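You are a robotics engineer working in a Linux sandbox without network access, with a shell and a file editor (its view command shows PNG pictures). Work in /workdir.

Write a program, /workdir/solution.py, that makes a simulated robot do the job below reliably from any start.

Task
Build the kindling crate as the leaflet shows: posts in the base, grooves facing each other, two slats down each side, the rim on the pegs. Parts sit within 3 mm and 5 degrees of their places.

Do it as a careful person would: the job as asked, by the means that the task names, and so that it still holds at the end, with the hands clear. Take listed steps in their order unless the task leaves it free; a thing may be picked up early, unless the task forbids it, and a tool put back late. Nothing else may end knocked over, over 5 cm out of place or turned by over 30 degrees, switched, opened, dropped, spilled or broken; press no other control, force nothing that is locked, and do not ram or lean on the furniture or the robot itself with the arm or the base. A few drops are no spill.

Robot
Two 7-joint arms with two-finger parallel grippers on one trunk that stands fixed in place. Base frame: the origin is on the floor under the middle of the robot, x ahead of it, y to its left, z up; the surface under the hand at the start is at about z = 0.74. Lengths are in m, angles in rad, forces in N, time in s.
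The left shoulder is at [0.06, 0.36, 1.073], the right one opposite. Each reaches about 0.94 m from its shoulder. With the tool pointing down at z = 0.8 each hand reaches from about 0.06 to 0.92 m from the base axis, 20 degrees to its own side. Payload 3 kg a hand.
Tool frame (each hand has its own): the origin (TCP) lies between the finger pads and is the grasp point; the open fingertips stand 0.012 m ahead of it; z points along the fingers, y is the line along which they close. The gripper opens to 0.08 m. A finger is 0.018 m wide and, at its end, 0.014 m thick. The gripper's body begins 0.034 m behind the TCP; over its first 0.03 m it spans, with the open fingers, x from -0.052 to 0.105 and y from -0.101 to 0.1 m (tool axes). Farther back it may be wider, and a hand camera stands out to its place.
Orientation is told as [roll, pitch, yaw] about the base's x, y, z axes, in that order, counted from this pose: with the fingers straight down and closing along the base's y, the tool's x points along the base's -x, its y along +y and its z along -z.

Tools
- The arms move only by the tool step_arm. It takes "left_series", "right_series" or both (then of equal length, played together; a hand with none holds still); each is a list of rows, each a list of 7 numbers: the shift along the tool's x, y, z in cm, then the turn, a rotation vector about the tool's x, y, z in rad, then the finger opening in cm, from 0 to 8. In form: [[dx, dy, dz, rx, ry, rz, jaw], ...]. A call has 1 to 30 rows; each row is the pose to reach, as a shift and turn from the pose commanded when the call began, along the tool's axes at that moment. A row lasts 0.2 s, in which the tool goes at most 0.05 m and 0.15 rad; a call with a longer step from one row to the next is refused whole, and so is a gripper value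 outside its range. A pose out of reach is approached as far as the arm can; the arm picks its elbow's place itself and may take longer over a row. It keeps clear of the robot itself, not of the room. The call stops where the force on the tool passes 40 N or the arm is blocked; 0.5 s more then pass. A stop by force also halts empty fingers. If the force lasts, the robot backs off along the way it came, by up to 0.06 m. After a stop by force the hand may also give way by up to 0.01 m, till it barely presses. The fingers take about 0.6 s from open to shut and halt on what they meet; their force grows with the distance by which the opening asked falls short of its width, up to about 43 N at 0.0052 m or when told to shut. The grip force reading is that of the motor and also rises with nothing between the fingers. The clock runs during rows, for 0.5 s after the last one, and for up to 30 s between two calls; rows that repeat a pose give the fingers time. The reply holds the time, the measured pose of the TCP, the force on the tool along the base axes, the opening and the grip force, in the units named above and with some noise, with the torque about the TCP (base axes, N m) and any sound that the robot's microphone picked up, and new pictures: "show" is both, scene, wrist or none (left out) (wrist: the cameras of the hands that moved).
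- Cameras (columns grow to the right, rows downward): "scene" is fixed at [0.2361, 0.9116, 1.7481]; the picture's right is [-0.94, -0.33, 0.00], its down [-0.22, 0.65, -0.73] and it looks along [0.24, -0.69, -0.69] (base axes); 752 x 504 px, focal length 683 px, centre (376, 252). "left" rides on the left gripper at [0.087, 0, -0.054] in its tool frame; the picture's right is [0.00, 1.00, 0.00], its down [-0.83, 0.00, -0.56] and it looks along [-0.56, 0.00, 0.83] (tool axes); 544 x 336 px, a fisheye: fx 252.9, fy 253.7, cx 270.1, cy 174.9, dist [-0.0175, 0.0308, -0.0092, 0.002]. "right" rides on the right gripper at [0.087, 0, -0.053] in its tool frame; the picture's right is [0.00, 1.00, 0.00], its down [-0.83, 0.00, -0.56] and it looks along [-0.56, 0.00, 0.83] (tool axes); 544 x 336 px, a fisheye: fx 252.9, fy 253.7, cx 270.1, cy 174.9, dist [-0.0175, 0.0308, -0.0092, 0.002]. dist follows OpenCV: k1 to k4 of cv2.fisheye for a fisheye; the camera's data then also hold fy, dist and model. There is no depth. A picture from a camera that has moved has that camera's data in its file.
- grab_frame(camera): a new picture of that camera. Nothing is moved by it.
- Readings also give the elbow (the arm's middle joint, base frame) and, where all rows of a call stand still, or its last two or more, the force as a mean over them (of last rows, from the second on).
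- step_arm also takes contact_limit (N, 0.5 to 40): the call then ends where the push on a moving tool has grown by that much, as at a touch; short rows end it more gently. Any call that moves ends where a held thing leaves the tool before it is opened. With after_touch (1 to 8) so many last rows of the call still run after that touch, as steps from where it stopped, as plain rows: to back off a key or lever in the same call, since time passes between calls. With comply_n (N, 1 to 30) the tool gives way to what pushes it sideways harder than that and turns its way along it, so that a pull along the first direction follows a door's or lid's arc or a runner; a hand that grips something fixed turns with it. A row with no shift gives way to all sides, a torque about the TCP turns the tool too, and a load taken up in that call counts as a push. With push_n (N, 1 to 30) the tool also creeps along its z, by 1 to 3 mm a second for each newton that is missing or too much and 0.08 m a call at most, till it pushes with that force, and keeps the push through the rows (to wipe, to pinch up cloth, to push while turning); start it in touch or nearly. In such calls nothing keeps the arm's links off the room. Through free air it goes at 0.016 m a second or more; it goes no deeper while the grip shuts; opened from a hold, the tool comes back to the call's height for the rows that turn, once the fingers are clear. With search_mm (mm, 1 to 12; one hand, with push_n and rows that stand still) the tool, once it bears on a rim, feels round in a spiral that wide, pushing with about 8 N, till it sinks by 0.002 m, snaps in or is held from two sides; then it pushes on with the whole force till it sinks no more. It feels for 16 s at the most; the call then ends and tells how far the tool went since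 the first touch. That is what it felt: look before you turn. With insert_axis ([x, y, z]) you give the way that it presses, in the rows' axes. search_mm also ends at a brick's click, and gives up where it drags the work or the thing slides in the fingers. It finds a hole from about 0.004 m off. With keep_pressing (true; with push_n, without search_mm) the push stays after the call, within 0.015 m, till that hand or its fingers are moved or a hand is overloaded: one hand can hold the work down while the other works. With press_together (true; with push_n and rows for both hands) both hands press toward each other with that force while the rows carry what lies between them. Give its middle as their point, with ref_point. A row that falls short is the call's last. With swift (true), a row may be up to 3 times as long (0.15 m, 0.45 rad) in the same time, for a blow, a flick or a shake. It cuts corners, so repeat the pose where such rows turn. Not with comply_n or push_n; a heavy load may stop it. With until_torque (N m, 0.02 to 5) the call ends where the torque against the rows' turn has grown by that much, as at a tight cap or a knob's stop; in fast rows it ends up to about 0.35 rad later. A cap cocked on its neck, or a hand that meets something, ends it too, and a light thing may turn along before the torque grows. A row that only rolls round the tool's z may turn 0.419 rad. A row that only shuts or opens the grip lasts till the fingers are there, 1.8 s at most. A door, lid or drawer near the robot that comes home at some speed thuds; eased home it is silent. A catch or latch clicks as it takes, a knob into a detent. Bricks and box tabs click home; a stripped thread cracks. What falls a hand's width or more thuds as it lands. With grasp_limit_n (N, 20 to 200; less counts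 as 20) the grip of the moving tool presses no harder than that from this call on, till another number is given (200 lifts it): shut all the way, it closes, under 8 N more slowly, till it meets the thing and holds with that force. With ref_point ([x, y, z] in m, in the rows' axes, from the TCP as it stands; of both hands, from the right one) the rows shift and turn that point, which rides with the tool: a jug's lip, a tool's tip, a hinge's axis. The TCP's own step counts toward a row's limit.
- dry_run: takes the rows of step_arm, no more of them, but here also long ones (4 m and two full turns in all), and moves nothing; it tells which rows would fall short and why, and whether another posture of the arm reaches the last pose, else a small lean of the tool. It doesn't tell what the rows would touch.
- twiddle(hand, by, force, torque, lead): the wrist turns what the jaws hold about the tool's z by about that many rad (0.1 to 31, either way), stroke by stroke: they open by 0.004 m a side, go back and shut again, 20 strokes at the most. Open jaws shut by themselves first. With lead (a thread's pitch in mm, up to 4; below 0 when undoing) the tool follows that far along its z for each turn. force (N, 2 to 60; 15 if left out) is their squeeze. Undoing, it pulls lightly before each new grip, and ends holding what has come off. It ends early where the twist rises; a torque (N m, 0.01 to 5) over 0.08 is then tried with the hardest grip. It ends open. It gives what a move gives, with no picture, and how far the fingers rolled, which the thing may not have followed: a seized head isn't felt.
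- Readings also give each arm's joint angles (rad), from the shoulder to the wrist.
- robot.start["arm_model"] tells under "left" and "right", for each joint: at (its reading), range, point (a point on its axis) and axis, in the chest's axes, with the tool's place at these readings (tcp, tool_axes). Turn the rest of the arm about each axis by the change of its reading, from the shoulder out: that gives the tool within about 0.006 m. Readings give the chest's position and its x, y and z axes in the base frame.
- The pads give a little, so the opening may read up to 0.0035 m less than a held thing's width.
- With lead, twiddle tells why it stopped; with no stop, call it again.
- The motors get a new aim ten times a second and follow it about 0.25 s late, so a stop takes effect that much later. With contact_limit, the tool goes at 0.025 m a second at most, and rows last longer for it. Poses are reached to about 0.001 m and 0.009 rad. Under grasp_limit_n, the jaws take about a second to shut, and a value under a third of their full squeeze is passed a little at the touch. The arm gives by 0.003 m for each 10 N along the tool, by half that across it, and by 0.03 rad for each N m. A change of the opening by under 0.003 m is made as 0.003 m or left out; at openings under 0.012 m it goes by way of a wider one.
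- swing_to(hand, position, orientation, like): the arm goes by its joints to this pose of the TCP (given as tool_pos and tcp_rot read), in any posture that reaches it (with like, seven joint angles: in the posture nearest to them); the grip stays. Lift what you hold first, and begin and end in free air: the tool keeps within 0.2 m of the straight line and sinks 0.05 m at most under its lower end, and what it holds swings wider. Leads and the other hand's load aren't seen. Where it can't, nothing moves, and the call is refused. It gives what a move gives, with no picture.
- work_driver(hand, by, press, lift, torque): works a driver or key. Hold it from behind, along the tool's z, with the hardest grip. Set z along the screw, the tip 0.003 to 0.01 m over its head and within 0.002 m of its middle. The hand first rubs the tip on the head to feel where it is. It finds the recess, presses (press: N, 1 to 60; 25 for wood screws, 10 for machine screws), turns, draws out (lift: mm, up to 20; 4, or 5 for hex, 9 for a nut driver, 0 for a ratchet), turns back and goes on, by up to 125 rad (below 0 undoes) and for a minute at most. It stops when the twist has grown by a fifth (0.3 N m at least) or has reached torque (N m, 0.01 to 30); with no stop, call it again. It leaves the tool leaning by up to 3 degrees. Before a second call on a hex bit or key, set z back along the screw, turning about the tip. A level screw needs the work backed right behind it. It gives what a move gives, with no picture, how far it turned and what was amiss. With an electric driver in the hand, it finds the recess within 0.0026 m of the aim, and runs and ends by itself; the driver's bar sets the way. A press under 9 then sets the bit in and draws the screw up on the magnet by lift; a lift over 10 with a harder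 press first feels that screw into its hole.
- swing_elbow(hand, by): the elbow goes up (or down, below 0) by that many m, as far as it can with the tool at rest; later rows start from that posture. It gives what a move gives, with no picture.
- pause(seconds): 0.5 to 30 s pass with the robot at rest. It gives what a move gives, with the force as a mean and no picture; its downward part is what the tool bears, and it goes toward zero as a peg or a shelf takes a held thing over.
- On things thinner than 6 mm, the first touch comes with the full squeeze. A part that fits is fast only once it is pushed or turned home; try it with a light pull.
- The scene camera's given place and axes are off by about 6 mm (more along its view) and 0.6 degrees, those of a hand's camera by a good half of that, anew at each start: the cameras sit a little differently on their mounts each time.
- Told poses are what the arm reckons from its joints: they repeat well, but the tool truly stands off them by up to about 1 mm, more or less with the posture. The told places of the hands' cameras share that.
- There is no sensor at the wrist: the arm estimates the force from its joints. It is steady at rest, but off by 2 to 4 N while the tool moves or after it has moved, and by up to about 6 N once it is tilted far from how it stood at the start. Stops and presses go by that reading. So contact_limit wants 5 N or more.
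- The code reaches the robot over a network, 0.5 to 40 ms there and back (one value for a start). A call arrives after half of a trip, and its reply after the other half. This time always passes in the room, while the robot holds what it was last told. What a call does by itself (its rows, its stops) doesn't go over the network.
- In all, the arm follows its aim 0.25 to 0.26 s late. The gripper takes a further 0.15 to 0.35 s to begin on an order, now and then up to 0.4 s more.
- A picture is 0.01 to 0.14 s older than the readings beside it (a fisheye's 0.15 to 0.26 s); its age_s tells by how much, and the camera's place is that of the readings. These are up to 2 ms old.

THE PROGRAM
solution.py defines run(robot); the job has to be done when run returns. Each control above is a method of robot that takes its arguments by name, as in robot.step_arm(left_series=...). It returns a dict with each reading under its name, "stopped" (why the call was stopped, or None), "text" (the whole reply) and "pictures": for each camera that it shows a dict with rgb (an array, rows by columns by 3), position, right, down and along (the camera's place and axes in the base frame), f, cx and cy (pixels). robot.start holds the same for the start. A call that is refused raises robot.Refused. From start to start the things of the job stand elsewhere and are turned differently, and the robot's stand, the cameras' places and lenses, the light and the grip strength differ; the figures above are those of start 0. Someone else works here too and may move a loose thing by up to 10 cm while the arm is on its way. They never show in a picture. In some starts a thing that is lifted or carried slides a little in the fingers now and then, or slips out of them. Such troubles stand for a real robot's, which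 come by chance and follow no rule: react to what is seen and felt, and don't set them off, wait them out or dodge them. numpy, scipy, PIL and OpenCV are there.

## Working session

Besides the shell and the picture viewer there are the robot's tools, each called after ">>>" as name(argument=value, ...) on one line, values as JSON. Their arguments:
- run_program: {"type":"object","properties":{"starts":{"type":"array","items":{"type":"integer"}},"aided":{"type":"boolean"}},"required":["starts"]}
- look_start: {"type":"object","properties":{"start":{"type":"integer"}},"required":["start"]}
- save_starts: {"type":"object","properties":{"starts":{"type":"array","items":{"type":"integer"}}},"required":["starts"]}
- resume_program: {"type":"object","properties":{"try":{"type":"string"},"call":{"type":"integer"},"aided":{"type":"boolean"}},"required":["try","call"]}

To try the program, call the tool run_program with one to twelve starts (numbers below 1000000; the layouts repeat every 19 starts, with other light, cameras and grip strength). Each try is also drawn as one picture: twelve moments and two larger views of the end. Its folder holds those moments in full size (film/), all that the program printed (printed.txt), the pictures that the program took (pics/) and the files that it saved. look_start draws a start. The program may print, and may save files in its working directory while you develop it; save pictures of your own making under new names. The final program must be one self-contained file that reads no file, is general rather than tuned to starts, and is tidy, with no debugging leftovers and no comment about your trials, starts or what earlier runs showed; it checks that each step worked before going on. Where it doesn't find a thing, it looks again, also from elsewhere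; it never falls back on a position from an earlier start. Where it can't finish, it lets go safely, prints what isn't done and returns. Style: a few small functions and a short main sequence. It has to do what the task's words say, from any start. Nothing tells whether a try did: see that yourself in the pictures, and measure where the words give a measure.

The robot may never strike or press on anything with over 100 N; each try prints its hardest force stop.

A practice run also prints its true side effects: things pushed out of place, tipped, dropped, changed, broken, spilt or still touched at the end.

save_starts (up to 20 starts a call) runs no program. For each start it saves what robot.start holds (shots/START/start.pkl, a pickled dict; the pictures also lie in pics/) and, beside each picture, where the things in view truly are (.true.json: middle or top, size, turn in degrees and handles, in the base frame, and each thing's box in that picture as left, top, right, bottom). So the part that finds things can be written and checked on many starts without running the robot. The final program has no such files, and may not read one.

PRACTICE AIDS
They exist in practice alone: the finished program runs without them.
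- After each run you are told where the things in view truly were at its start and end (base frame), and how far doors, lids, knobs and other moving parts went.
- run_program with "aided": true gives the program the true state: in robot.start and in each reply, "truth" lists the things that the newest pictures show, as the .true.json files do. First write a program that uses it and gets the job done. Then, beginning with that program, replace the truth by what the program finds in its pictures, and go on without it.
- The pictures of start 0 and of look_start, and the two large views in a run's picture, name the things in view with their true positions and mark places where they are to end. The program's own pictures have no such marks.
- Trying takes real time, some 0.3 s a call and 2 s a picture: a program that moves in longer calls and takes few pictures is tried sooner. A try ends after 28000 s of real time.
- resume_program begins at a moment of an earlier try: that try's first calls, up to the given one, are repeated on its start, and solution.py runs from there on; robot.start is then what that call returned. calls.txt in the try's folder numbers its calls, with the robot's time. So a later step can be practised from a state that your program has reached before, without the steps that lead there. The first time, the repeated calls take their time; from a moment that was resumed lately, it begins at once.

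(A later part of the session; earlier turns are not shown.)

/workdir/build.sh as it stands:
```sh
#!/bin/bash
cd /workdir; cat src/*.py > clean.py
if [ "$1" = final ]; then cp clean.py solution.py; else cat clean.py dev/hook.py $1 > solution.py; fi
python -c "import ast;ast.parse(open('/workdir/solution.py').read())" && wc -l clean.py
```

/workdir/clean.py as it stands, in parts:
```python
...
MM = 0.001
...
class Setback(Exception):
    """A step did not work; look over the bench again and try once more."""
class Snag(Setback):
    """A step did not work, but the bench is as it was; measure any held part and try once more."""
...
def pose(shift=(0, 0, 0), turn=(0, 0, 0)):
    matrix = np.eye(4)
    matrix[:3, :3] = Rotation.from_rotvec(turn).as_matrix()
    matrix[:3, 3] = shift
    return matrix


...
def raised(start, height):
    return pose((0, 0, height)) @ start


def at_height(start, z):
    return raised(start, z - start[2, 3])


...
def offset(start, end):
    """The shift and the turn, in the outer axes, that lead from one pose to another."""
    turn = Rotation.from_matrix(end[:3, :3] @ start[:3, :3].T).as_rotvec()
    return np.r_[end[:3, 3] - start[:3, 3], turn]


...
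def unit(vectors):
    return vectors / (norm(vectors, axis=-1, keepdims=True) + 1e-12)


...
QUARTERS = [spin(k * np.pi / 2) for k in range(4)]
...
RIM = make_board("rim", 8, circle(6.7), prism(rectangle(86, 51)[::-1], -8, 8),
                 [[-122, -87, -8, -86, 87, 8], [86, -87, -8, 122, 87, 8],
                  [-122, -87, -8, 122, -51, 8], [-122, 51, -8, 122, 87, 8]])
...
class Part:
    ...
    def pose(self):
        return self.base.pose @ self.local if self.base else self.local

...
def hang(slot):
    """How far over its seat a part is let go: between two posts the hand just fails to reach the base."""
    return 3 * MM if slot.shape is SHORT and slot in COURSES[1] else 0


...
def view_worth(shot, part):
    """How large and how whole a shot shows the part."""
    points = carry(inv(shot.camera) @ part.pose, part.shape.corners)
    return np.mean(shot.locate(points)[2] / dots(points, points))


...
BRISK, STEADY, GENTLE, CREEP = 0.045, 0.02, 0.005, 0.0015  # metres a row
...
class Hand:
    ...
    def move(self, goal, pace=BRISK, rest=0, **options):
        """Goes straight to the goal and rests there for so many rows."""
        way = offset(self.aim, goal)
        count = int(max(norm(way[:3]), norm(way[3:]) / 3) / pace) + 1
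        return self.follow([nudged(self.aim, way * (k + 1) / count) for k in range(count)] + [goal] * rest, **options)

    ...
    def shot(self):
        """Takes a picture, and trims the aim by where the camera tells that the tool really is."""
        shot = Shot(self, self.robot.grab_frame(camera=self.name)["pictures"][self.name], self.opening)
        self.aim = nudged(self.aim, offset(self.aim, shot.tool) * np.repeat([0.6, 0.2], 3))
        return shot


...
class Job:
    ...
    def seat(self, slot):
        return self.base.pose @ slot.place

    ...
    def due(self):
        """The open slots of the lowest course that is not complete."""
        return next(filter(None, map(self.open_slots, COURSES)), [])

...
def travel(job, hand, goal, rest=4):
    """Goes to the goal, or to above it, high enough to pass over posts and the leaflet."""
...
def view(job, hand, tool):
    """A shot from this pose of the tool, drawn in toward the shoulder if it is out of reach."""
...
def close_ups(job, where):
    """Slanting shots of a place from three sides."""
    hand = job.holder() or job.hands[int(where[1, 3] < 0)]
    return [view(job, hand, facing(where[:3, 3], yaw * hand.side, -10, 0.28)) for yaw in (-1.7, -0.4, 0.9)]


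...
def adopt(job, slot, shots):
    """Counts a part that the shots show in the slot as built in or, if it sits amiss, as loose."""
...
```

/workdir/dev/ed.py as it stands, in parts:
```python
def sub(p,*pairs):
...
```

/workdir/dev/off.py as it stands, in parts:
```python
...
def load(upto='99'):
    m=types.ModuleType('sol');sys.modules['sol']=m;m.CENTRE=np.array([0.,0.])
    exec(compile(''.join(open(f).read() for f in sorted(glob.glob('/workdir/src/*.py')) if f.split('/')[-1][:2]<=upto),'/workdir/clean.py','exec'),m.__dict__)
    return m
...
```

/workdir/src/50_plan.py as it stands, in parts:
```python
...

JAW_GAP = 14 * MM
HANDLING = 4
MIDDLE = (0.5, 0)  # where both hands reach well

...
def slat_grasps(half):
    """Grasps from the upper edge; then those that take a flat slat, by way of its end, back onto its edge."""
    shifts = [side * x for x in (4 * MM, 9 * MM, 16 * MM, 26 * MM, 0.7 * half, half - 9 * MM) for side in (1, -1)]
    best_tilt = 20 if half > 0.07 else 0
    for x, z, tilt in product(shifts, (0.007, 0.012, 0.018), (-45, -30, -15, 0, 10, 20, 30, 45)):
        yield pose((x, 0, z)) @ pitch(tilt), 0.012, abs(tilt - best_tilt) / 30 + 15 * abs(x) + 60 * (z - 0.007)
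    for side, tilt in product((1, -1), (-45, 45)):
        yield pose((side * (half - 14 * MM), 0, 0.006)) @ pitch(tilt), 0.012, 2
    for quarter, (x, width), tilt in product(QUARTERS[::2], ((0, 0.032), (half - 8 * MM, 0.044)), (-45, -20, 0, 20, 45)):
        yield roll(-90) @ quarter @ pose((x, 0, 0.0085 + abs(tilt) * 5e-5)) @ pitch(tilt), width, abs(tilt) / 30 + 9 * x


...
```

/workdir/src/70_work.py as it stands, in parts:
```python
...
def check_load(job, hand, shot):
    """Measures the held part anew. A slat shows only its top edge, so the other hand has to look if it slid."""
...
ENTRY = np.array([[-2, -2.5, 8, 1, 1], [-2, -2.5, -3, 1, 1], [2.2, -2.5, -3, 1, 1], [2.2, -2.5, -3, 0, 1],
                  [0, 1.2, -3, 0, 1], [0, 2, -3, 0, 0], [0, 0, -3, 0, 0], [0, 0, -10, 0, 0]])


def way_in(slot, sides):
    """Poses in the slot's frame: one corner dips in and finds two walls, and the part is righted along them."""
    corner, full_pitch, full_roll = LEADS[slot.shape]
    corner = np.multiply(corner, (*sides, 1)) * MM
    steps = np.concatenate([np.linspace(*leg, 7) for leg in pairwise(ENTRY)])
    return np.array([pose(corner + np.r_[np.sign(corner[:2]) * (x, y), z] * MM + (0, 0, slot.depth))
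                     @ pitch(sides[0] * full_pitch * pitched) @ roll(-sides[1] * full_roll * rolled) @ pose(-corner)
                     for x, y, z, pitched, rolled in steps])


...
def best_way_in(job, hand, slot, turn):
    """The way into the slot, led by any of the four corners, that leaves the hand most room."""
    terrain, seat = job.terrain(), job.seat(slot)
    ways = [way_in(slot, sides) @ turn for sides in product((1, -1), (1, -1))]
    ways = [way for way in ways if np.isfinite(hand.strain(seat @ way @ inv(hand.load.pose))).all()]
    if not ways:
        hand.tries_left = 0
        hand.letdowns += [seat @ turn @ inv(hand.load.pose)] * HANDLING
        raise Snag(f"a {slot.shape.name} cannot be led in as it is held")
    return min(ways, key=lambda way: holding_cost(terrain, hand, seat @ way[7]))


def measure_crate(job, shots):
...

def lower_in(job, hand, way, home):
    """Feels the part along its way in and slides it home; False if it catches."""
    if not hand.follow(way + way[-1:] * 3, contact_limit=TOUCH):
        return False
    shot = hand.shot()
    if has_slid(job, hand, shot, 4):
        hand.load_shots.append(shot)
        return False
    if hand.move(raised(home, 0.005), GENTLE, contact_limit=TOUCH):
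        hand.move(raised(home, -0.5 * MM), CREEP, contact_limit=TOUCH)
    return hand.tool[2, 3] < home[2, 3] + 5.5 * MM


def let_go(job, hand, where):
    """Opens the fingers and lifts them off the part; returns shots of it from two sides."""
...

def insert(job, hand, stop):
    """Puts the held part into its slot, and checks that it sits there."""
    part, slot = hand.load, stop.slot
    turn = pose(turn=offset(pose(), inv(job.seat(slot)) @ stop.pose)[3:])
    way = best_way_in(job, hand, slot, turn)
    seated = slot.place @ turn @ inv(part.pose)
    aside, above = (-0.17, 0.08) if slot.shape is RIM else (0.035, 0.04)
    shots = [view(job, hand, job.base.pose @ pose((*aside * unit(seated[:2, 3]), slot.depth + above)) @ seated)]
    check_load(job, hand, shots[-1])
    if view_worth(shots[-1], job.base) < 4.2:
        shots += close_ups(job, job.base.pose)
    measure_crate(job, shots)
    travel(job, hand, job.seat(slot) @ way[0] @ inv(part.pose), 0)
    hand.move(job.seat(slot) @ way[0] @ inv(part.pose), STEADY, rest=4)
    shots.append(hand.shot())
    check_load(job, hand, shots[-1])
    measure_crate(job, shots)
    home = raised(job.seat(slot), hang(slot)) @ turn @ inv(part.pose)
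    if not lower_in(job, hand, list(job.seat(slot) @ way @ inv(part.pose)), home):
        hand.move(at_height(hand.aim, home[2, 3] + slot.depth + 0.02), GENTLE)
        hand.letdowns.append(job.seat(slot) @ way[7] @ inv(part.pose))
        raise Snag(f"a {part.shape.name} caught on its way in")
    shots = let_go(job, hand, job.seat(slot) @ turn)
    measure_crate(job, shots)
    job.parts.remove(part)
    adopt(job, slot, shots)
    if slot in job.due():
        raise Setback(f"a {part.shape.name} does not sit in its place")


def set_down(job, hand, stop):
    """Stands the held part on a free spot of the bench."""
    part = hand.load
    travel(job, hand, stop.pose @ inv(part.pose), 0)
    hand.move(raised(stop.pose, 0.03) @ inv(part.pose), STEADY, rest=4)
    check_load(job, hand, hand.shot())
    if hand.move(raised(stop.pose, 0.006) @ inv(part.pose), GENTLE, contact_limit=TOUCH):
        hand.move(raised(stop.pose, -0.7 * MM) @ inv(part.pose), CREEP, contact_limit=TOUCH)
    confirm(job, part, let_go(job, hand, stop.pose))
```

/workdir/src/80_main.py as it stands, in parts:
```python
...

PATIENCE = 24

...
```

```bash
cd /workdir/dev; export OMP_NUM_THREADS=1; python - <<'E'
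from ed import sub
sub('src/50_plan.py','''    for quarter, (x, width), tilt in product(QUARTERS[::2], ((0, 0.032), (half - 8 * MM, 0.044)), (-45, -20, 0, 20, 45)):
''','''    waist, end = (0, 0.032), (half - 8 * MM, 0.044)
    for quarter, (x, width), tilt in product(QUARTERS[::2], (waist, end), (-45, -20, 0, 20, 45)):
''','JAW_GAP = 14 * MM\n','JAW_GAP = 14 * MM  # how much wider than a part the fingers open\n','HANDLING = 4\n','HANDLING = 4  # the cost of one more grasp\n')
sub('src/70_work.py',('def insert','def set_down'),'''def insert(job, hand, stop):
    """Puts the held part into its slot, and checks that it sits there."""
    part, slot = hand.load, stop.slot
    turn = pose(turn=offset(pose(), inv(job.seat(slot)) @ stop.pose)[3:])
    way = best_way_in(job, hand, slot, turn)
    line_up(job, hand, slot, turn, way[0])
    home = raised(job.seat(slot), hang(slot)) @ turn @ inv(part.pose)
    if not lower_in(job, hand, list(job.seat(slot) @ way @ inv(part.pose)), home):
        hand.move(at_height(hand.aim, home[2, 3] + slot.depth + 0.02), GENTLE)
        hand.letdowns.append(job.seat(slot) @ way[LEG_ROWS] @ inv(part.pose))
        raise Snag(f"a {part.shape.name} caught on its way in")
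    shots = let_go(job, hand, job.seat(slot) @ turn)
    measure_crate(job, shots)
    job.parts.remove(part)
    adopt(job, slot, shots)
    if slot in job.due():
        raise Setback(f"a {part.shape.name} does not sit in its place")


''','def lower_in','''def line_up(job, hand, slot, turn, entry):
    """Brings the held part to its entry into the slot, measuring it and the crate on the way."""
    seated = slot.place @ turn @ inv(hand.load.pose)
    aside, above = (-0.17, 0.08) if slot.shape is RIM else (0.035, 0.04)
    shots = [view(job, hand, job.base.pose @ pose((*aside * unit(seated[:2, 3]), slot.depth + above)) @ seated)]
    check_load(job, hand, shots[-1])
    if view_worth(shots[-1], job.base) < 4.2:
        shots += close_ups(job, job.base.pose)
    measure_crate(job, shots)
    tool = job.seat(slot) @ entry @ inv(hand.load.pose)
    travel(job, hand, tool, 0)
    hand.move(tool, STEADY, rest=4)
    shots.append(hand.shot())
    check_load(job, hand, shots[-1])
    measure_crate(job, shots)


def lower_in''','np.linspace(*leg, 7)','np.linspace(*leg, LEG_ROWS)','seat @ way[7]','seat @ way[LEG_ROWS]','''[0, 0, -10, 0, 0]])
''','''[0, 0, -10, 0, 0]])
LEG_ROWS = 7
''')
sub('src/80_main.py','PATIENCE = 24','PATIENCE = 24  # steps to spend on one slot')
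E
cd ..; ./build.sh; awk 'length>120{print FILENAME": "FNR": "length}' src/*.py; cd dev; (timeout 550 python ev.py 'drop(3)' 9 2>&1 | tail -8 > m1.txt &); timeout 560 python mock.py 8 2>&1 | tail -8; cat m1.txt
```

```text
1724 clean.py
[422] MOCK load hits post [0.67 0.16 0.88]
[518] The crate is built.
calls 518 pics 143 real 118 cpu 116 seated 13
== start 8  score 13
[78] Trying again: a post is turned otherwise than it seemed.
[115] Trying again: a post is turned otherwise than it seemed.
[127] EVENT drop post
[127] Trying again: lost.
[176] Found a post that had fallen.
[531] The crate is built.
calls 531 pics 153 real 113 cpu 111 seated 13
== start 9 _drop3 score 13
```

```bash
cd /workdir; dev/L mock8 400 432
```

```text
[404] crate#124 [112, 113] hits 0.88/1076 [-0. 0. 0.2 -0.7 0.8 -0. ] [-0.1 0. -4. ] [-0. -0.1 -3.5] [ 0. -0.2 6. ] [-0.6 0.1 -5.6]
[404] adopt#125 True 0.79 [-0.1 -0. -0.7 -0.3 -0.9 1.1]
[404] PICK long slat (0.8275 -0.2289 0.7620 | 0.0 0.0 6.0) right cost 5.7 grasp (-0.0160 -0.0000 0.0120 | 0.0 20.0 180.0) [0, 0, 0]
[407] refit#126 long slat [114] sup 0.91 [ 0.5 -0.1 0.1 -0.1 -0.5 -0.4]
[410] refit#127 long slat [114, 115] sup 0.92 [-0.2 -0.1 -0.1 -0.2 -0.4 1. ]
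[413] gripped w 0.012 F 0
[415] INSERT long slat [ 0. 65. 75.] right polar [ 0.71 0.81 0.84 -0.24 -0.26 1.61]
[418] crate#129 [117] hits 0.86/389 [-0. -0.1 0.1 0.2 -1.3 0.5] [-0. 0. 0.] [ 0.1 -0. -9.1] [ 0.3 -0.2 4.6] [-0.4 0.1 -1.6]
[421] crate#131 [117, 118] hits 0.88/636 [-0.1 0. 0. 0.2 0.5 0. ] [ 0. -0. -0.] [ 0.2 0.1 -5.5] [ 0.3 -0.3 4.6] [-0.3 -0. -2.8]
[422] PRINT MOCK load hits post [0.67 0.16 0.88]
```

>>> run_program(starts=[110,111,112,113,114,115,116,117,118,119,120,121])

```text
start 110: the program ran to its end; ended at 856 s after 440 calls; force stops 0; side effects: none; picture: runs/026_start110/film.png
truly, at the start (base frame, m): crate base middle [0.588, 0.091, 0.749], turned -97.0 degrees; grooved post middle [0.348, 0.228, 0.803], turned -49.0 degrees; grooved post middle [0.483, 0.287, 0.803], turned -32.0 degrees; grooved post middle [0.3, 0.401, 0.803], turned 94.0 degrees; grooved post middle [0.444, 0.381, 0.803], turned -56.0 degrees; long slat middle [0.511, -0.179, 0.762], turned -78.0 degrees; long slat middle [0.326, 0.047, 0.762], turned -96.0 degrees; long slat middle [0.581, -0.145, 0.762], turned 86.0 degrees; long slat middle [0.627, -0.163, 0.762], turned -85.0 degrees; short slat middle [0.757, 0.02, 0.762], turned 143.0 degrees; short slat middle [0.758, -0.202, 0.762], turned 135.0 degrees; short slat middle [0.858, -0.296, 0.762], turned -75.0 degrees; short slat middle [0.597, -0.363, 0.762], turned 109.0 degrees; crate rim middle [0.644, 0.411, 0.748], turned 74.0 degrees
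truly, at the end (base frame, m): crate base middle [0.588, 0.09, 0.749], turned -97.0 degrees; grooved post middle [0.641, -0.017, 0.805], turned 83.0 degrees; grooved post middle [0.511, -0.002, 0.805], turned -7.0 degrees; grooved post middle [0.535, 0.196, 0.805], turned -97.0 degrees; grooved post middle [0.664, 0.181, 0.805], turned 174.0 degrees; long slat middle [0.652, 0.081, 0.78], turned -97.0 degrees; long slat middle [0.523, 0.096, 0.78], turned -97.0 degrees; long slat middle [0.523, 0.096, 0.824], turned 83.0 degrees; long slat middle [0.653, 0.081, 0.824], turned -97.0 degrees; short slat middle [0.599, 0.189, 0.78], turned 173.0 degrees; short slat middle [0.576, -0.009, 0.78], turned 173.0 degrees; short slat middle [0.599, 0.189, 0.824], turned 173.0 degrees; short slat middle [0.575, -0.01, 0.824], turned 173.0 degrees; crate rim middle [0.588, 0.089, 0.855], turned -96.0 degrees
[440] The crate is built.
calls 440 pics 122 real 1449 cpu 51 seated 13

start 111: the program ran to its end; ended at 913 s after 473 calls; force stops 0; side effects: none; picture: runs/026_start111/film.png
truly, at the start (base frame, m): crate base middle [0.627, 0.123, 0.749], turned 171.0 degrees; grooved post middle [0.502, 0.574, 0.803], turned -74.0 degrees; grooved post middle [0.397, 0.34, 0.803], turned -26.0 degrees; grooved post middle [0.371, 0.249, 0.803], turned 69.0 degrees; grooved post middle [0.31, 0.377, 0.803], turned -120.0 degrees; long slat middle [0.457, -0.264, 0.762], turned -22.0 degrees; long slat middle [0.627, -0.098, 0.762], turned 82.0 degrees; long slat middle [0.765, -0.186, 0.762], turned 178.0 degrees; long slat middle [0.41, 0.062, 0.762], turned 66.0 degrees; short slat middle [0.7, -0.336, 0.762], turned 50.0 degrees; short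 slat middle [0.795, 0.187, 0.762], turned 98.0 degrees; short slat middle [0.764, -0.105, 0.762], turned -79.0 degrees; short slat middle [0.673, -0.246, 0.762], turned 160.0 degrees; crate rim middle [0.699, 0.445, 0.748], turned 56.0 degrees
truly, at the end (base frame, m): crate base middle [0.626, 0.123, 0.749], turned 171.0 degrees; grooved post middle [0.537, 0.203, 0.805], turned -98.0 degrees; grooved post middle [0.517, 0.074, 0.805], turned -9.0 degrees; grooved post middle [0.715, 0.044, 0.805], turned 82.0 degrees; grooved post middle [0.735, 0.172, 0.805], turned 171.0 degrees; long slat middle [0.615, 0.059, 0.824], turned -9.0 degrees; long slat middle [0.616, 0.059, 0.78], turned 171.0 degrees; long slat middle [0.635, 0.188, 0.824], turned 172.0 degrees; long slat middle [0.635, 0.188, 0.78], turned 172.0 degrees; short slat middle [0.725, 0.107, 0.78], turned 81.0 degrees; short slat middle [0.725, 0.109, 0.824], turned 81.0 degrees; short slat middle [0.527, 0.137, 0.78], turned -99.0 degrees; short slat middle [0.527, 0.137, 0.824], turned 81.0 degrees; crate rim middle [0.626, 0.123, 0.855], turned -9.0 degrees
[356] Trying again: a short slat slid in the fingers.
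[473] The crate is built.
calls 473 pics 129 real 1475 cpu 54 seated 13

start 112: the program ran to its end; ended at 821 s after 431 calls; force stops 0; side effects: none; picture: runs/026_start112/film.png
truly, at the start (base frame, m): crate base middle [0.387, -0.03, 0.749], turned 176.0 degrees; grooved post middle [0.513, 0.126, 0.803], turned -50.0 degrees; grooved post middle [0.358, 0.304, 0.803], turned -175.0 degrees; grooved post middle [0.461, 0.321, 0.803], turned 117.0 degrees; grooved post middle [0.523, 0.323, 0.803], turned 107.0 degrees; long slat middle [0.586, -0.428, 0.762], turned -149.0 degrees; long slat middle [0.693, -0.313, 0.762], turned 92.0 degrees; long slat middle [0.337, -0.274, 0.762], turned 149.0 degrees; long slat middle [0.527, -0.27, 0.762], turned 29.0 degrees; short slat middle [0.807, -0.011, 0.762], turned -73.0 degrees; short slat middle [0.752, -0.008, 0.762], turned 83.0 degrees; short slat middle [0.59, -0.019, 0.762], turned -39.0 degrees; short slat middle [0.888, -0.295, 0.762], turned -126.0 degrees; crate rim middle [0.688, 0.267, 0.748], turned 91.0 degrees; leaflet middle [0.952, 0.008, 0.873], turned -90.0 degrees
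truly, at the end (base frame, m): crate base middle [0.386, -0.029, 0.749], turned 176.0 degrees; grooved post middle [0.291, 0.042, 0.805], turned -94.0 degrees; grooved post middle [0.482, -0.101, 0.805], turned 86.0 degrees; grooved post middle [0.282, -0.087, 0.805], turned -4.0 degrees; grooved post middle [0.49, 0.029, 0.805], turned 176.0 degrees; long slat middle [0.39, 0.036, 0.78], turned 176.0 degrees; long slat middle [0.381, -0.094, 0.78], turned -4.0 degrees; long slat middle [0.381, -0.094, 0.824], turned 176.0 degrees; long slat middle [0.39, 0.036, 0.824], turned -4.0 degrees; short slat middle [0.287, -0.023, 0.824], turned -94.0 degrees; short slat middle [0.287, -0.022, 0.78], turned 86.0 degrees; short slat middle [0.486, -0.035, 0.78], turned -94.0 degrees; short slat middle [0.486, -0.036, 0.824], turned -94.0 degrees; crate rim middle [0.387, -0.029, 0.855], turned 176.0 degrees
[431] The crate is built.
calls 431 pics 122 real 1415 cpu 45 seated 13

start 113: the program ran to its end; ended at 832 s after 435 calls; force stops 0; side effects: none; picture: runs/026_start113/film.png
truly, at the start (base frame, m): crate base middle [0.572, -0.016, 0.749], turned -179.0 degrees; grooved post middle [0.452, -0.169, 0.803], turned -165.0 degrees; grooved post middle [0.39, 0.145, 0.803], turned 29.0 degrees; grooved post middle [0.496, 0.255, 0.803], turned 118.0 degrees; grooved post middle [0.623, 0.136, 0.803], turned -81.0 degrees; long slat middle [0.476, -0.283, 0.762], turned 46.0 degrees; long slat middle [0.58, -0.308, 0.762], turned 91.0 degrees; long slat middle [0.729, -0.099, 0.762], turned -93.0 degrees; long slat middle [0.666, -0.276, 0.762], turned -131.0 degrees; short slat middle [0.811, 0.007, 0.762], turned 174.0 degrees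; short slat middle [0.838, -0.098, 0.762], turned -156.0 degrees; short slat middle [0.829, -0.195, 0.762], turned -133.0 degrees; short slat middle [0.699, -0.427, 0.762], turned -11.0 degrees; crate rim middle [0.715, 0.329, 0.748], turned -166.0 degrees
truly, at the end (base frame, m): crate base middle [0.57, -0.015, 0.749], turned -179.0 degrees; grooved post middle [0.471, -0.082, 0.805], turned 2.0 degrees; grooved post middle [0.468, 0.047, 0.805], turned -89.0 degrees; grooved post middle [0.668, 0.052, 0.805], turned -179.0 degrees; grooved post middle [0.671, -0.078, 0.805], turned 91.0 degrees; long slat middle [0.57, -0.081, 0.78], turned 1.0 degrees; long slat middle [0.567, 0.05, 0.824], turned 1.0 degrees; long slat middle [0.571, -0.08, 0.824], turned -179.0 degrees; long slat middle [0.568, 0.049, 0.78], turned -179.0 degrees; short slat middle [0.47, -0.018, 0.824], turned -88.0 degrees; short slat middle [0.67, -0.012, 0.824], turned -89.0 degrees; short slat middle [0.669, -0.013, 0.78], turned -89.0 degrees; short slat middle [0.47, -0.017, 0.78], turned -89.0 degrees; crate rim middle [0.569, -0.015, 0.855], turned -179.0 degrees
[435] The crate is built.
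calls 435 pics 120 real 1430 cpu 42 seated 13

start 114: the program ran to its end; ended at 892 s after 463 calls; force stops 0; side effects: none; picture: runs/026_start114/film.png
truly, at the start (base frame, m): crate base middle [0.518, -0.1, 0.749], turned 4.0 degrees; grooved post middle [0.578, 0.062, 0.803], turned 63.0 degrees; grooved post middle [0.508, 0.271, 0.803], turned -61.0 degrees; grooved post middle [0.507, 0.102, 0.803], turned -118.0 degrees; grooved post middle [0.393, 0.377, 0.803], turned 55.0 degrees; long slat middle [0.374, -0.399, 0.762], turned 70.0 degrees; long slat middle [0.766, -0.315, 0.762], turned -147.0 degrees; long slat middle [0.74, -0.006, 0.762], turned 91.0 degrees; long slat middle [0.594, -0.304, 0.762], turned -97.0 degrees; short slat middle [0.413, -0.243, 0.762], turned -21.0 degrees; short slat middle [0.776, -0.193, 0.762], turned 84.0 degrees; short slat middle [0.486, -0.324, 0.762], turned -146.0 degrees; short slat middle [0.618, -0.476, 0.762], turned -54.0 degrees; crate rim middle [0.699, 0.269, 0.748], turned -143.0 degrees
truly, at the end (base frame, m): crate base middle [0.519, -0.1, 0.749], turned 4.0 degrees; grooved post middle [0.415, -0.042, 0.805], turned -86.0 degrees; grooved post middle [0.424, -0.172, 0.805], turned 3.0 degrees; grooved post middle [0.614, -0.027, 0.805], turned -176.0 degrees; grooved post middle [0.624, -0.157, 0.805], turned 94.0 degrees; long slat middle [0.525, -0.165, 0.78], turned 4.0 degrees; long slat middle [0.515, -0.035, 0.78], turned -176.0 degrees; long slat middle [0.525, -0.165, 0.824], turned 4.0 degrees; long slat middle [0.515, -0.035, 0.824], turned -176.0 degrees; short slat middle [0.42, -0.106, 0.824], turned -86.0 degrees; short slat middle [0.619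, -0.091, 0.824], turned 94.0 degrees; short slat middle [0.419, -0.107, 0.78], turned -86.0 degrees; short slat middle [0.619, -0.092, 0.78], turned -86.0 degrees; crate rim middle [0.519, -0.099, 0.855], turned 4.0 degrees
[290] Trying again: a short slat slid in the fingers.
[434] Trying again: a rim caught on its way in.
[463] The crate is built.
calls 463 pics 131 real 1552 cpu 53 seated 13

start 115: the program ran to its end; ended at 911 s after 451 calls; force stops 0; side effects: none; picture: runs/026_start115/film.png
truly, at the start (base frame, m): crate base middle [0.409, -0.023, 0.749], turned -1.0 degrees; grooved post middle [0.617, 0.056, 0.803], turned 146.0 degrees; grooved post middle [0.384, 0.139, 0.803], turned 143.0 degrees; grooved post middle [0.402, 0.368, 0.803], turned 82.0 degrees; grooved post middle [0.524, 0.306, 0.803], turned 46.0 degrees; long slat middle [0.461, -0.314, 0.762], turned 93.0 degrees; long slat middle [0.753, -0.184, 0.762], turned 170.0 degrees; long slat middle [0.626, -0.264, 0.762], turned -94.0 degrees; long slat middle [0.533, -0.333, 0.762], turned 89.0 degrees; short slat middle [0.757, -0.274, 0.762], turned 61.0 degrees; short slat middle [0.764, -0.136, 0.762], turned 3.0 degrees; short slat middle [0.629, -0.026, 0.762], turned -156.0 degrees; short slat middle [0.757, -0.417, 0.762], turned 4.0 degrees; crate rim middle [0.723, 0.235, 0.748], turned 174.0 degrees
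truly, at the end (base frame, m): crate base middle [0.409, -0.023, 0.749], turned -1.0 degrees; grooved post middle [0.508, -0.089, 0.805], turned 89.0 degrees; grooved post middle [0.31, 0.044, 0.805], turned -91.0 degrees; grooved post middle [0.308, -0.086, 0.805], turned -1.0 degrees; grooved post middle [0.51, 0.041, 0.805], turned 179.0 degrees; long slat middle [0.409, 0.043, 0.824], turned -1.0 degrees; long slat middle [0.407, -0.088, 0.824], turned -1.0 degrees; long slat middle [0.407, -0.087, 0.78], turned 179.0 degrees; long slat middle [0.41, 0.043, 0.78], turned -1.0 degrees; short slat middle [0.509, -0.024, 0.78], turned 89.0 degrees; short slat middle [0.309, -0.02, 0.824], turned 89.0 degrees; short slat middle [0.309, -0.021, 0.78], turned -91.0 degrees; short slat middle [0.51, -0.023, 0.824], turned 89.0 degrees; crate rim middle [0.409, -0.022, 0.855], turned -1.0 degrees
[451] The crate is built.
calls 451 pics 120 real 1452 cpu 51 seated 13

start 116: the program ran to its end; ended at 807 s after 429 calls; force stops 0; side effects: none; picture: runs/026_start116/film.png
truly, at the start (base frame, m): crate base middle [0.616, 0.086, 0.749], turned -93.0 degrees; grooved post middle [0.581, 0.287, 0.803], turned 4.0 degrees; grooved post middle [0.413, 0.156, 0.803], turned 146.0 degrees; grooved post middle [0.465, 0.327, 0.803], turned 134.0 degrees; grooved post middle [0.518, 0.418, 0.803], turned -116.0 degrees; long slat middle [0.511, -0.179, 0.762], turned -91.0 degrees; long slat middle [0.407, -0.04, 0.762], turned -62.0 degrees; long slat middle [0.605, -0.202, 0.762], turned -77.0 degrees; long slat middle [0.801, 0.078, 0.762], turned 50.0 degrees; short slat middle [0.707, -0.23, 0.762], turned 66.0 degrees; short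 slat middle [0.824, -0.046, 0.762], turned -161.0 degrees; short slat middle [0.81, -0.141, 0.762], turned -136.0 degrees; short slat middle [0.691, -0.404, 0.762], turned 22.0 degrees; crate rim middle [0.764, 0.395, 0.748], turned -54.0 degrees
truly, at the end (base frame, m): crate base middle [0.616, 0.085, 0.749], turned -93.0 degrees; grooved post middle [0.546, -0.011, 0.805], turned -3.0 degrees; grooved post middle [0.676, -0.018, 0.805], turned 87.0 degrees; grooved post middle [0.686, 0.182, 0.805], turned 178.0 degrees; grooved post middle [0.557, 0.188, 0.805], turned -93.0 degrees; long slat middle [0.551, 0.088, 0.824], turned -93.0 degrees; long slat middle [0.681, 0.081, 0.78], turned -93.0 degrees; long slat middle [0.551, 0.088, 0.78], turned -93.0 degrees; long slat middle [0.681, 0.081, 0.824], turned 87.0 degrees; short slat middle [0.61, -0.014, 0.78], turned 177.0 degrees; short slat middle [0.621, 0.185, 0.824], turned 177.0 degrees; short slat middle [0.61, -0.014, 0.824], turned -3.0 degrees; short slat middle [0.621, 0.185, 0.78], turned -3.0 degrees; crate rim middle [0.616, 0.085, 0.855], turned -93.0 degrees
[429] The crate is built.
calls 429 pics 120 real 1366 cpu 44 seated 13

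start 117: the program ran to its end; ended at 884 s after 445 calls; force stops 0; side effects: none; picture: runs/026_start117/film.png
truly, at the start (base frame, m): crate base middle [0.65, -0.059, 0.749], turned 148.0 degrees; grooved post middle [0.455, 0.101, 0.803], turned 75.0 degrees; grooved post middle [0.401, -0.068, 0.803], turned 85.0 degrees; grooved post middle [0.434, 0.368, 0.803], turned 81.0 degrees; grooved post middle [0.358, 0.223, 0.803], turned 93.0 degrees; long slat middle [0.323, -0.159, 0.762], turned -91.0 degrees; long slat middle [0.537, -0.358, 0.762], turned -111.0 degrees; long slat middle [0.459, -0.2, 0.762], turned 88.0 degrees; long slat middle [0.611, -0.42, 0.762], turned 93.0 degrees; short slat middle [0.918, -0.307, 0.762], turned 17.0 degrees; short slat middle [0.687, -0.285, 0.762], turned -94.0 degrees; short slat middle [0.785, -0.296, 0.762], turned -6.0 degrees; short slat middle [0.843, -0.41, 0.762], turned -71.0 degrees; crate rim middle [0.672, 0.248, 0.748], turned -88.0 degrees
truly, at the end (base frame, m): crate base middle [0.649, -0.059, 0.749], turned 148.0 degrees; grooved post middle [0.598, 0.049, 0.805], turned -121.0 degrees; grooved post middle [0.529, -0.06, 0.805], turned -32.0 degrees; grooved post middle [0.768, -0.057, 0.805], turned 148.0 degrees; grooved post middle [0.699, -0.166, 0.805], turned 58.0 degrees; long slat middle [0.683, -0.003, 0.824], turned 148.0 degrees; long slat middle [0.614, -0.113, 0.78], turned 148.0 degrees; long slat middle [0.613, -0.113, 0.824], turned -32.0 degrees; long slat middle [0.683, -0.003, 0.78], turned -32.0 degrees; short slat middle [0.564, -0.006, 0.824], turned 57.0 degrees; short slat middle [0.564, -0.005, 0.78], turned -122.0 degrees; short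 slat middle [0.733, -0.111, 0.78], turned -122.0 degrees; short slat middle [0.733, -0.111, 0.824], turned 58.0 degrees; crate rim middle [0.649, -0.058, 0.855], turned 148.0 degrees
[445] The crate is built.
calls 445 pics 120 real 1476 cpu 44 seated 13

start 118: the program ran to its end; ended at 1010 s after 520 calls; force stops 0; side effects: none; picture: runs/026_start118/film.png
truly, at the start (base frame, m): crate base middle [0.708, 0.112, 0.749], turned 7.0 degrees; grooved post middle [0.535, -0.023, 0.803], turned -125.0 degrees; grooved post middle [0.498, 0.167, 0.803], turned -102.0 degrees; grooved post middle [0.489, 0.284, 0.803], turned 115.0 degrees; grooved post middle [0.623, 0.298, 0.803], turned 46.0 degrees; long slat middle [0.745, -0.089, 0.762], turned -165.0 degrees; long slat middle [0.606, -0.287, 0.762], turned -85.0 degrees; long slat middle [0.698, -0.147, 0.762], turned -1.0 degrees; long slat middle [0.712, -0.297, 0.762], turned -77.0 degrees; short slat middle [0.892, -0.25, 0.762], turned -179.0 degrees; short slat middle [0.554, -0.256, 0.762], turned -92.0 degrees; short slat middle [0.444, -0.224, 0.762], turned -123.0 degrees; short slat middle [0.804, -0.469, 0.762], turned -86.0 degrees; crate rim middle [0.826, 0.41, 0.748], turned -75.0 degrees; leaflet middle [1.018, 0.037, 0.873], turned -92.0 degrees
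truly, at the end (base frame, m): crate base middle [0.707, 0.112, 0.749], turned 7.0 degrees; grooved post middle [0.616, 0.035, 0.805], turned 7.0 degrees; grooved post middle [0.6, 0.164, 0.805], turned -83.0 degrees; grooved post middle [0.798, 0.189, 0.805], turned -173.0 degrees; grooved post middle [0.814, 0.06, 0.805], turned 97.0 degrees; long slat middle [0.699, 0.176, 0.78], turned 7.0 degrees; long slat middle [0.698, 0.177, 0.824], turned 7.0 degrees; long slat middle [0.714, 0.047, 0.824], turned -173.0 degrees; long slat middle [0.715, 0.048, 0.78], turned 7.0 degrees; short slat middle [0.806, 0.125, 0.824], turned 98.0 degrees; short slat middle [0.608, 0.099, 0.824], turned -83.0 degrees; short slat middle [0.807, 0.124, 0.78], turned -83.0 degrees; short slat middle [0.608, 0.099, 0.78], turned -83.0 degrees; crate rim middle [0.707, 0.112, 0.855], turned -173.0 degrees
[237] Trying again: a long slat slid in the fingers.
[261] Trying again: a long slat does not sit in its place.
[303] Trying again: a short slat slid in the fingers.
[375] Trying again: a short slat slid in the fingers.
[520] The crate is built.
calls 520 pics 147 real 1677 cpu 61 seated 13

start 119: the program ran to its end; ended at 833 s after 433 calls; force stops 0; side effects: none; picture: runs/026_start119/film.png
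truly, at the start (base frame, m): crate base middle [0.57, 0.05, 0.749], turned -90.0 degrees; grooved post middle [0.697, 0.075, 0.803], turned -75.0 degrees; grooved post middle [0.765, 0.072, 0.803], turned -150.0 degrees; grooved post middle [0.43, 0.41, 0.803], turned -129.0 degrees; grooved post middle [0.359, 0.313, 0.803], turned -167.0 degrees; long slat middle [0.462, -0.293, 0.762], turned 61.0 degrees; long slat middle [0.627, -0.238, 0.762], turned -89.0 degrees; long slat middle [0.577, -0.223, 0.762], turned -77.0 degrees; long slat middle [0.382, 0.046, 0.762], turned 152.0 degrees; short slat middle [0.759, -0.285, 0.762], turned 121.0 degrees; short slat middle [0.728, -0.188, 0.762], turned -8.0 degrees; short slat middle [0.731, -0.004, 0.762], turned -171.0 degrees; short slat middle [0.659, -0.326, 0.762], turned -90.0 degrees; crate rim middle [0.645, 0.446, 0.748], turned -138.0 degrees; leaflet middle [0.969, 0.05, 0.873], turned -90.0 degrees
truly, at the end (base frame, m): crate base middle [0.569, 0.05, 0.749], turned -90.0 degrees; grooved post middle [0.634, 0.15, 0.805], turned -179.0 degrees; grooved post middle [0.635, -0.05, 0.805], turned 90.0 degrees; grooved post middle [0.504, -0.05, 0.805], turned 0.0 degrees; grooved post middle [0.504, 0.15, 0.805], turned -90.0 degrees; long slat middle [0.505, 0.049, 0.78], turned 90.0 degrees; long slat middle [0.635, 0.049, 0.824], turned -90.0 degrees; long slat middle [0.505, 0.049, 0.824], turned -90.0 degrees; long slat middle [0.635, 0.05, 0.78], turned -90.0 degrees; short slat middle [0.569, -0.05, 0.78], turned -180.0 degrees; short slat middle [0.569, -0.05, 0.824], turned 0.0 degrees; short slat middle [0.568, 0.15, 0.78], turned -180.0 degrees; short slat middle [0.569, 0.15,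 0.824], turned -180.0 degrees; crate rim middle [0.569, 0.049, 0.855], turned 90.0 degrees
[433] The crate is built.
calls 433 pics 120 real 1398 cpu 54 seated 13

start 120: the program ran to its end; ended at 867 s after 442 calls; force stops 0; side effects: none; picture: runs/026_start120/film.png
truly, at the start (base frame, m): crate base middle [0.561, -0.05, 0.749], turned -90.0 degrees; grooved post middle [0.502, 0.294, 0.803], turned 26.0 degrees; grooved post middle [0.387, 0.115, 0.803], turned 165.0 degrees; grooved post middle [0.349, 0.389, 0.803], turned -62.0 degrees; grooved post middle [0.431, 0.285, 0.803], turned -74.0 degrees; long slat middle [0.496, -0.322, 0.762], turned -68.0 degrees; long slat middle [0.406, -0.317, 0.762], turned -76.0 degrees; long slat middle [0.378, -0.096, 0.762], turned 101.0 degrees; long slat middle [0.588, -0.468, 0.762], turned -71.0 degrees; short slat middle [0.767, -0.072, 0.762], turned 1.0 degrees; short slat middle [0.723, -0.03, 0.762], turned 4.0 degrees; short slat middle [0.659, -0.273, 0.762], turned -80.0 degrees; short slat middle [0.818, -0.333, 0.762], turned -163.0 degrees; crate rim middle [0.681, 0.305, 0.748], turned -119.0 degrees
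truly, at the end (base frame, m): crate base middle [0.559, -0.05, 0.749], turned -90.0 degrees; grooved post middle [0.494, 0.05, 0.805], turned -90.0 degrees; grooved post middle [0.624, 0.05, 0.805], turned -180.0 degrees; grooved post middle [0.624, -0.15, 0.805], turned 90.0 degrees; grooved post middle [0.494, -0.15, 0.805], turned 0.0 degrees; long slat middle [0.494, -0.051, 0.824], turned -90.0 degrees; long slat middle [0.625, -0.051, 0.824], turned 90.0 degrees; long slat middle [0.494, -0.05, 0.78], turned 90.0 degrees; long slat middle [0.624, -0.051, 0.78], turned -90.0 degrees; short slat middle [0.559, 0.05, 0.824], turned 0.0 degrees; short slat middle [0.56, -0.15, 0.824], turned 0.0 degrees; short slat middle [0.558, -0.15, 0.78], turned 0.0 degrees; short slat middle [0.559, 0.05, 0.78], turned 180.0 degrees; crate rim middle [0.559, -0.05, 0.855], turned 90.0 degrees
[442] The crate is built.
calls 442 pics 120 real 1435 cpu 52 seated 13

start 121: the program ran to its end; ended at 982 s after 490 calls; force stops 0; side effects: none; picture: runs/026_start121/film.png
truly, at the start (base frame, m): crate base middle [0.701, 0.067, 0.749], turned -173.0 degrees; grooved post middle [0.486, 0.119, 0.803], turned 65.0 degrees; grooved post middle [0.507, 0.425, 0.803], turned 160.0 degrees; grooved post middle [0.562, 0.293, 0.803], turned 69.0 degrees; grooved post middle [0.417, 0.471, 0.803], turned 177.0 degrees; long slat middle [0.671, -0.095, 0.762], turned -28.0 degrees; long slat middle [0.405, -0.161, 0.762], turned -3.0 degrees; long slat middle [0.595, -0.273, 0.762], turned 32.0 degrees; long slat middle [0.518, -0.438, 0.762], turned 35.0 degrees; short slat middle [0.676, -0.185, 0.762], turned -6.0 degrees; short slat middle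 [0.785, -0.451, 0.762], turned 122.0 degrees; short slat middle [0.826, -0.18, 0.762], turned 22.0 degrees; short slat middle [0.749, -0.323, 0.762], turned 14.0 degrees; crate rim middle [0.731, 0.307, 0.748], turned 0.0 degrees
truly, at the end (base frame, m): crate base middle [0.66, 0.069, 0.749], turned -173.0 degrees; grooved post middle [0.552, 0.122, 0.805], turned -83.0 degrees; grooved post middle [0.568, -0.008, 0.805], turned 7.0 degrees; grooved post middle [0.751, 0.146, 0.805], turned -173.0 degrees; grooved post middle [0.767, 0.017, 0.805], turned 97.0 degrees; long slat middle [0.651, 0.134, 0.824], turned -173.0 degrees; long slat middle [0.667, 0.004, 0.824], turned -173.0 degrees; long slat middle [0.652, 0.134, 0.78], turned -173.0 degrees; long slat middle [0.667, 0.005, 0.78], turned -173.0 degrees; short slat middle [0.561, 0.057, 0.78], turned -83.0 degrees; short slat middle [0.759, 0.08, 0.78], turned -83.0 degrees; short slat middle [0.759, 0.081, 0.824], turned 97.0 degrees; short slat middle [0.561, 0.056, 0.824], turned 97.0 degrees; crate rim middle [0.66, 0.069, 0.855], turned 7.0 degrees
[490] The crate is built.
calls 490 pics 129 real 1621 cpu 71 seated 13
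```

```bash
cd /workdir; dev/L 026_start118 224 292 | grep -v -e UNW -e '\] [a-z ]* (' | cut -c1-150; echo; dev/L 026_start114 420 463 | cut -c1-150; grep "guarded" runs/026_start114/log.txt | tail -8
```

```text
[225] refit#78 long slat [65, 66] sup 0.94 [-0.3 -0.2 -0.1 -0.1 -0. 0.2]
[228] gripped w 0.0113 F 33.0
[230] INSERT long slat [ 0. 65. 31.] left polar [-0.28 0.66 0.8 -0.14 0.32 1.19]
[234] crate#80 [68] hits 0.85/415 [ 1.1 0.3 -0. 0.9 1.5 5. ] [0.3 0.2 2.3] [-0. -0.1 -2.2] [ 0. -0. -0.] [ 0.2 -0.1 -12.3]
[237] PRINT Trying again: a long slat slid in the fingers.
[243] refit#82 long slat held [71] sup 0.81 [ 0.5 -0. 0.9 -0. -0.1 0.2]
[243] INSPECT [ 0. -0. 1. -0.2 -2.1 2.6] 
[243] INSERT long slat [ 0. 65. 31.] left polar [-0.28 0.66 0.8 -0.14 0.32 1.19]
[246] crate#84 [72] hits 0.87/417 [-0.4 0.2 -0. -0.4 0.4 -0. ] [0.4 0.2 1. ] [ 0.2 -0.1 -3.3] [ 0. -0. 0.] [ 0.4 -0.1 -11.3]
[249] crate#86 [72, 73] hits 0.88/696 [ 0.1 -0.4 -0.1 -0.3 -0.7 0.6] [0.4 0.1 2.6] [ 0.1 -0.1 2.1] [ 0. -0. 0.] [ 0.5 -0. -11.6]
[261] crate#88 [75, 76] hits 0.89/973 [ 0.2 0. 0.1 0.2 0.4 -1.9] [0.3 0.3 1.7] [ 0.1 -0.1 -11.9] [ 0.2 0.3 -0.7] [ 0.3 0.4 -8.3]
[261] adopt#89 False 0.59 [-0.2 0.1 0.9 1. -0.1 -1.5]
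[261] PRINT Trying again: a long slat does not sit in its place.
[261] TAKE STOCK from shot 77
[289] adopt#107 True 0.75 [-0.6 0.4 0.4 3.7 3.8 1.6]
[289] stock#108 mounts [-4.9 4. 1.8 1.4 5.2 -1. ] [-2. 0. -1.5 3.4 -4.1 -0.4]
[289] PICK short slat (0.4441 -0.2233 0.7619 | -0.0 -0.0 56.9) left cost 7.2 grasp (0.0160 -0.0000 0.0120 | 0.0 -0.0 180.0) [0.848, 0.414, -0.417]
[292] refit#109 short slat [88] sup 0.81 [ 0.6 0.4 0.1 -0.1 -0.2 1.3]

[421] gripped w 0.0358 F 33.9
[423] INSERT rim [ 0. 0. 105.8] left polar [-0.71 0.6 0.86 -0.24 0.25 1.57]
[426] refit#140 rim held [122] sup 0.91 [-0.1 -0.1 0. -0.1 0.5 0.1]
[426] crate#141 [122] hits 0.72/246 [ 1.6 -0.9 -0.1 -0.9 1.7 3. ] [-1.2 -0.1 4.6] [ 1.2 0.1 -35.7] [0. 0. 0.] [-0. 0. 0.]
[429] refit#143 rim held [123] sup 0.94 [ 0. 0. -0.1 -2.9 0.5 -0.4]
[429] crate#144 [122, 123] hits 0.70/340 [-0.4 -0.3 0.2 -0.7 0.5 -2.1] [-1. -0.2 -6.3] [ 1.3 0.3 -36.3] [-0.6 -0. 14.9] [ 0.4 -0.1 9.5]
[434] PRINT Trying again: a rim caught on its way in.
[440] refit#146 rim held [126] sup 0.87 [ 0.4 0.1 0.4 -3.4 -80.1 0.2]
[440] INSPECT [ -0.5 0. 0.6 -4.1 -79.9 -1. ] 
[440] INSERT rim [ 0. 0. 105.8] left polar [-0.85 0.7 0.86 0.34 -0.25 -1.43]
[445] refit#148 rim held [127] sup 0.87 [-0.1 0.1 -0.4 -7. 0.6 -2. ]
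[445] crate#149 [127] hits 0.75/293 [ 0.1 -0. -0.2 -1. 0.5 -2.9] [ 0. -0. 0.] [0.4 0.2 7. ] [-1. -0.2 0.1] [ 0.6 0.1 10.1]
[448] refit#151 rim held [128] sup 0.85 [-0. 0. 0. 1.1 -1.2 0.2]
[448] crate#152 [127, 128] hits 0.71/361 [ 0.1 0.6 0.2 0. 0.3 -1.2] [ 0.3 0.3 12.4] [ 0. 0.3 -13.8] [-0.8 -0.5 -0.5] [ 0.5 -0. 11.1]
[460] crate#154 [130, 131] hits 0.63/196 [-1.6 -0.1 -0.7 0.8 -2. 3.8] [-0.5 0.2 -6.8] [ 0.2 -0.1 11.5] [0. 0. 0.] [ 0.2 -0.1 11.4]
[460] adopt#155 True 0.90 [0.6 0.2 0.5 0.1 1.5 0.7]
[463] PRINT The crate is built.
[430 823s]    guarded 20 pos [0.5157, -0.0311, 0.8821] F [-0.4, -1.0, -0.9] w 0.0358
[431 828s]    guarded 20 pos [0.5157, -0.0311, 0.8821] F [-0.3, -1.3, -1.0] w 0.0358
[432 831s]    guarded 12 pos [0.5156, -0.0311, 0.8754] F [-1.0, -0.9, 0.3] w 0.0358
[449 865s]    guarded 20 pos [0.5253, -0.1672, 0.8809] F [-0.2, -1.1, -0.3] w 0.0358
[450 870s]    guarded 20 pos [0.5253, -0.1671, 0.8809] F [-0.3, -1.1, -0.3] w 0.0358
[451 873s]    guarded 12 pos [0.5255, -0.1676, 0.8741] F [-1.9, 0.4, -2.5] w 0.0358
[453 874s]    guarded 2 pos [0.5249, -0.1667, 0.8676] F [-0.8, 0.1, -1.8] w 0.0358
[454 875s]    guarded 4 pos [0.5248, -0.1674, 0.8631] F [-1.9, 1.3, 0.0] w 0.0358
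```

```bash
cd /workdir; ./build.sh final; grep -n -i -E "open\(|pickle|truth|debug|TODO|start [0-9]|trial run|layout" solution.py; grep -n "print(" solution.py; tail -12 solution.py; md5sum solution.py
```

```text
1724 clean.py
1280:            print(f"Found a {shape.name} that had fallen.")
1702:            print(f"Trying again: {setback}.")
1724:    print(f"Not done; still to be built in: {', '.join(undone)}." if undone else "The crate is built.")
                abandon(job, hand)
            return park(job, hand)


def run(robot):
    job = Job(robot)
    while job.due() and fill_one(job):
        pass
    for hand in job.hands:
        withdraw(job, hand)
    undone = [slot.shape.name for course in COURSES for slot in job.open_slots(course)]
    print(f"Not done; still to be built in: {', '.join(undone)}." if undone else "The crate is built.")
472e7c62348135e906b6a239e7675c56  solution.py
```

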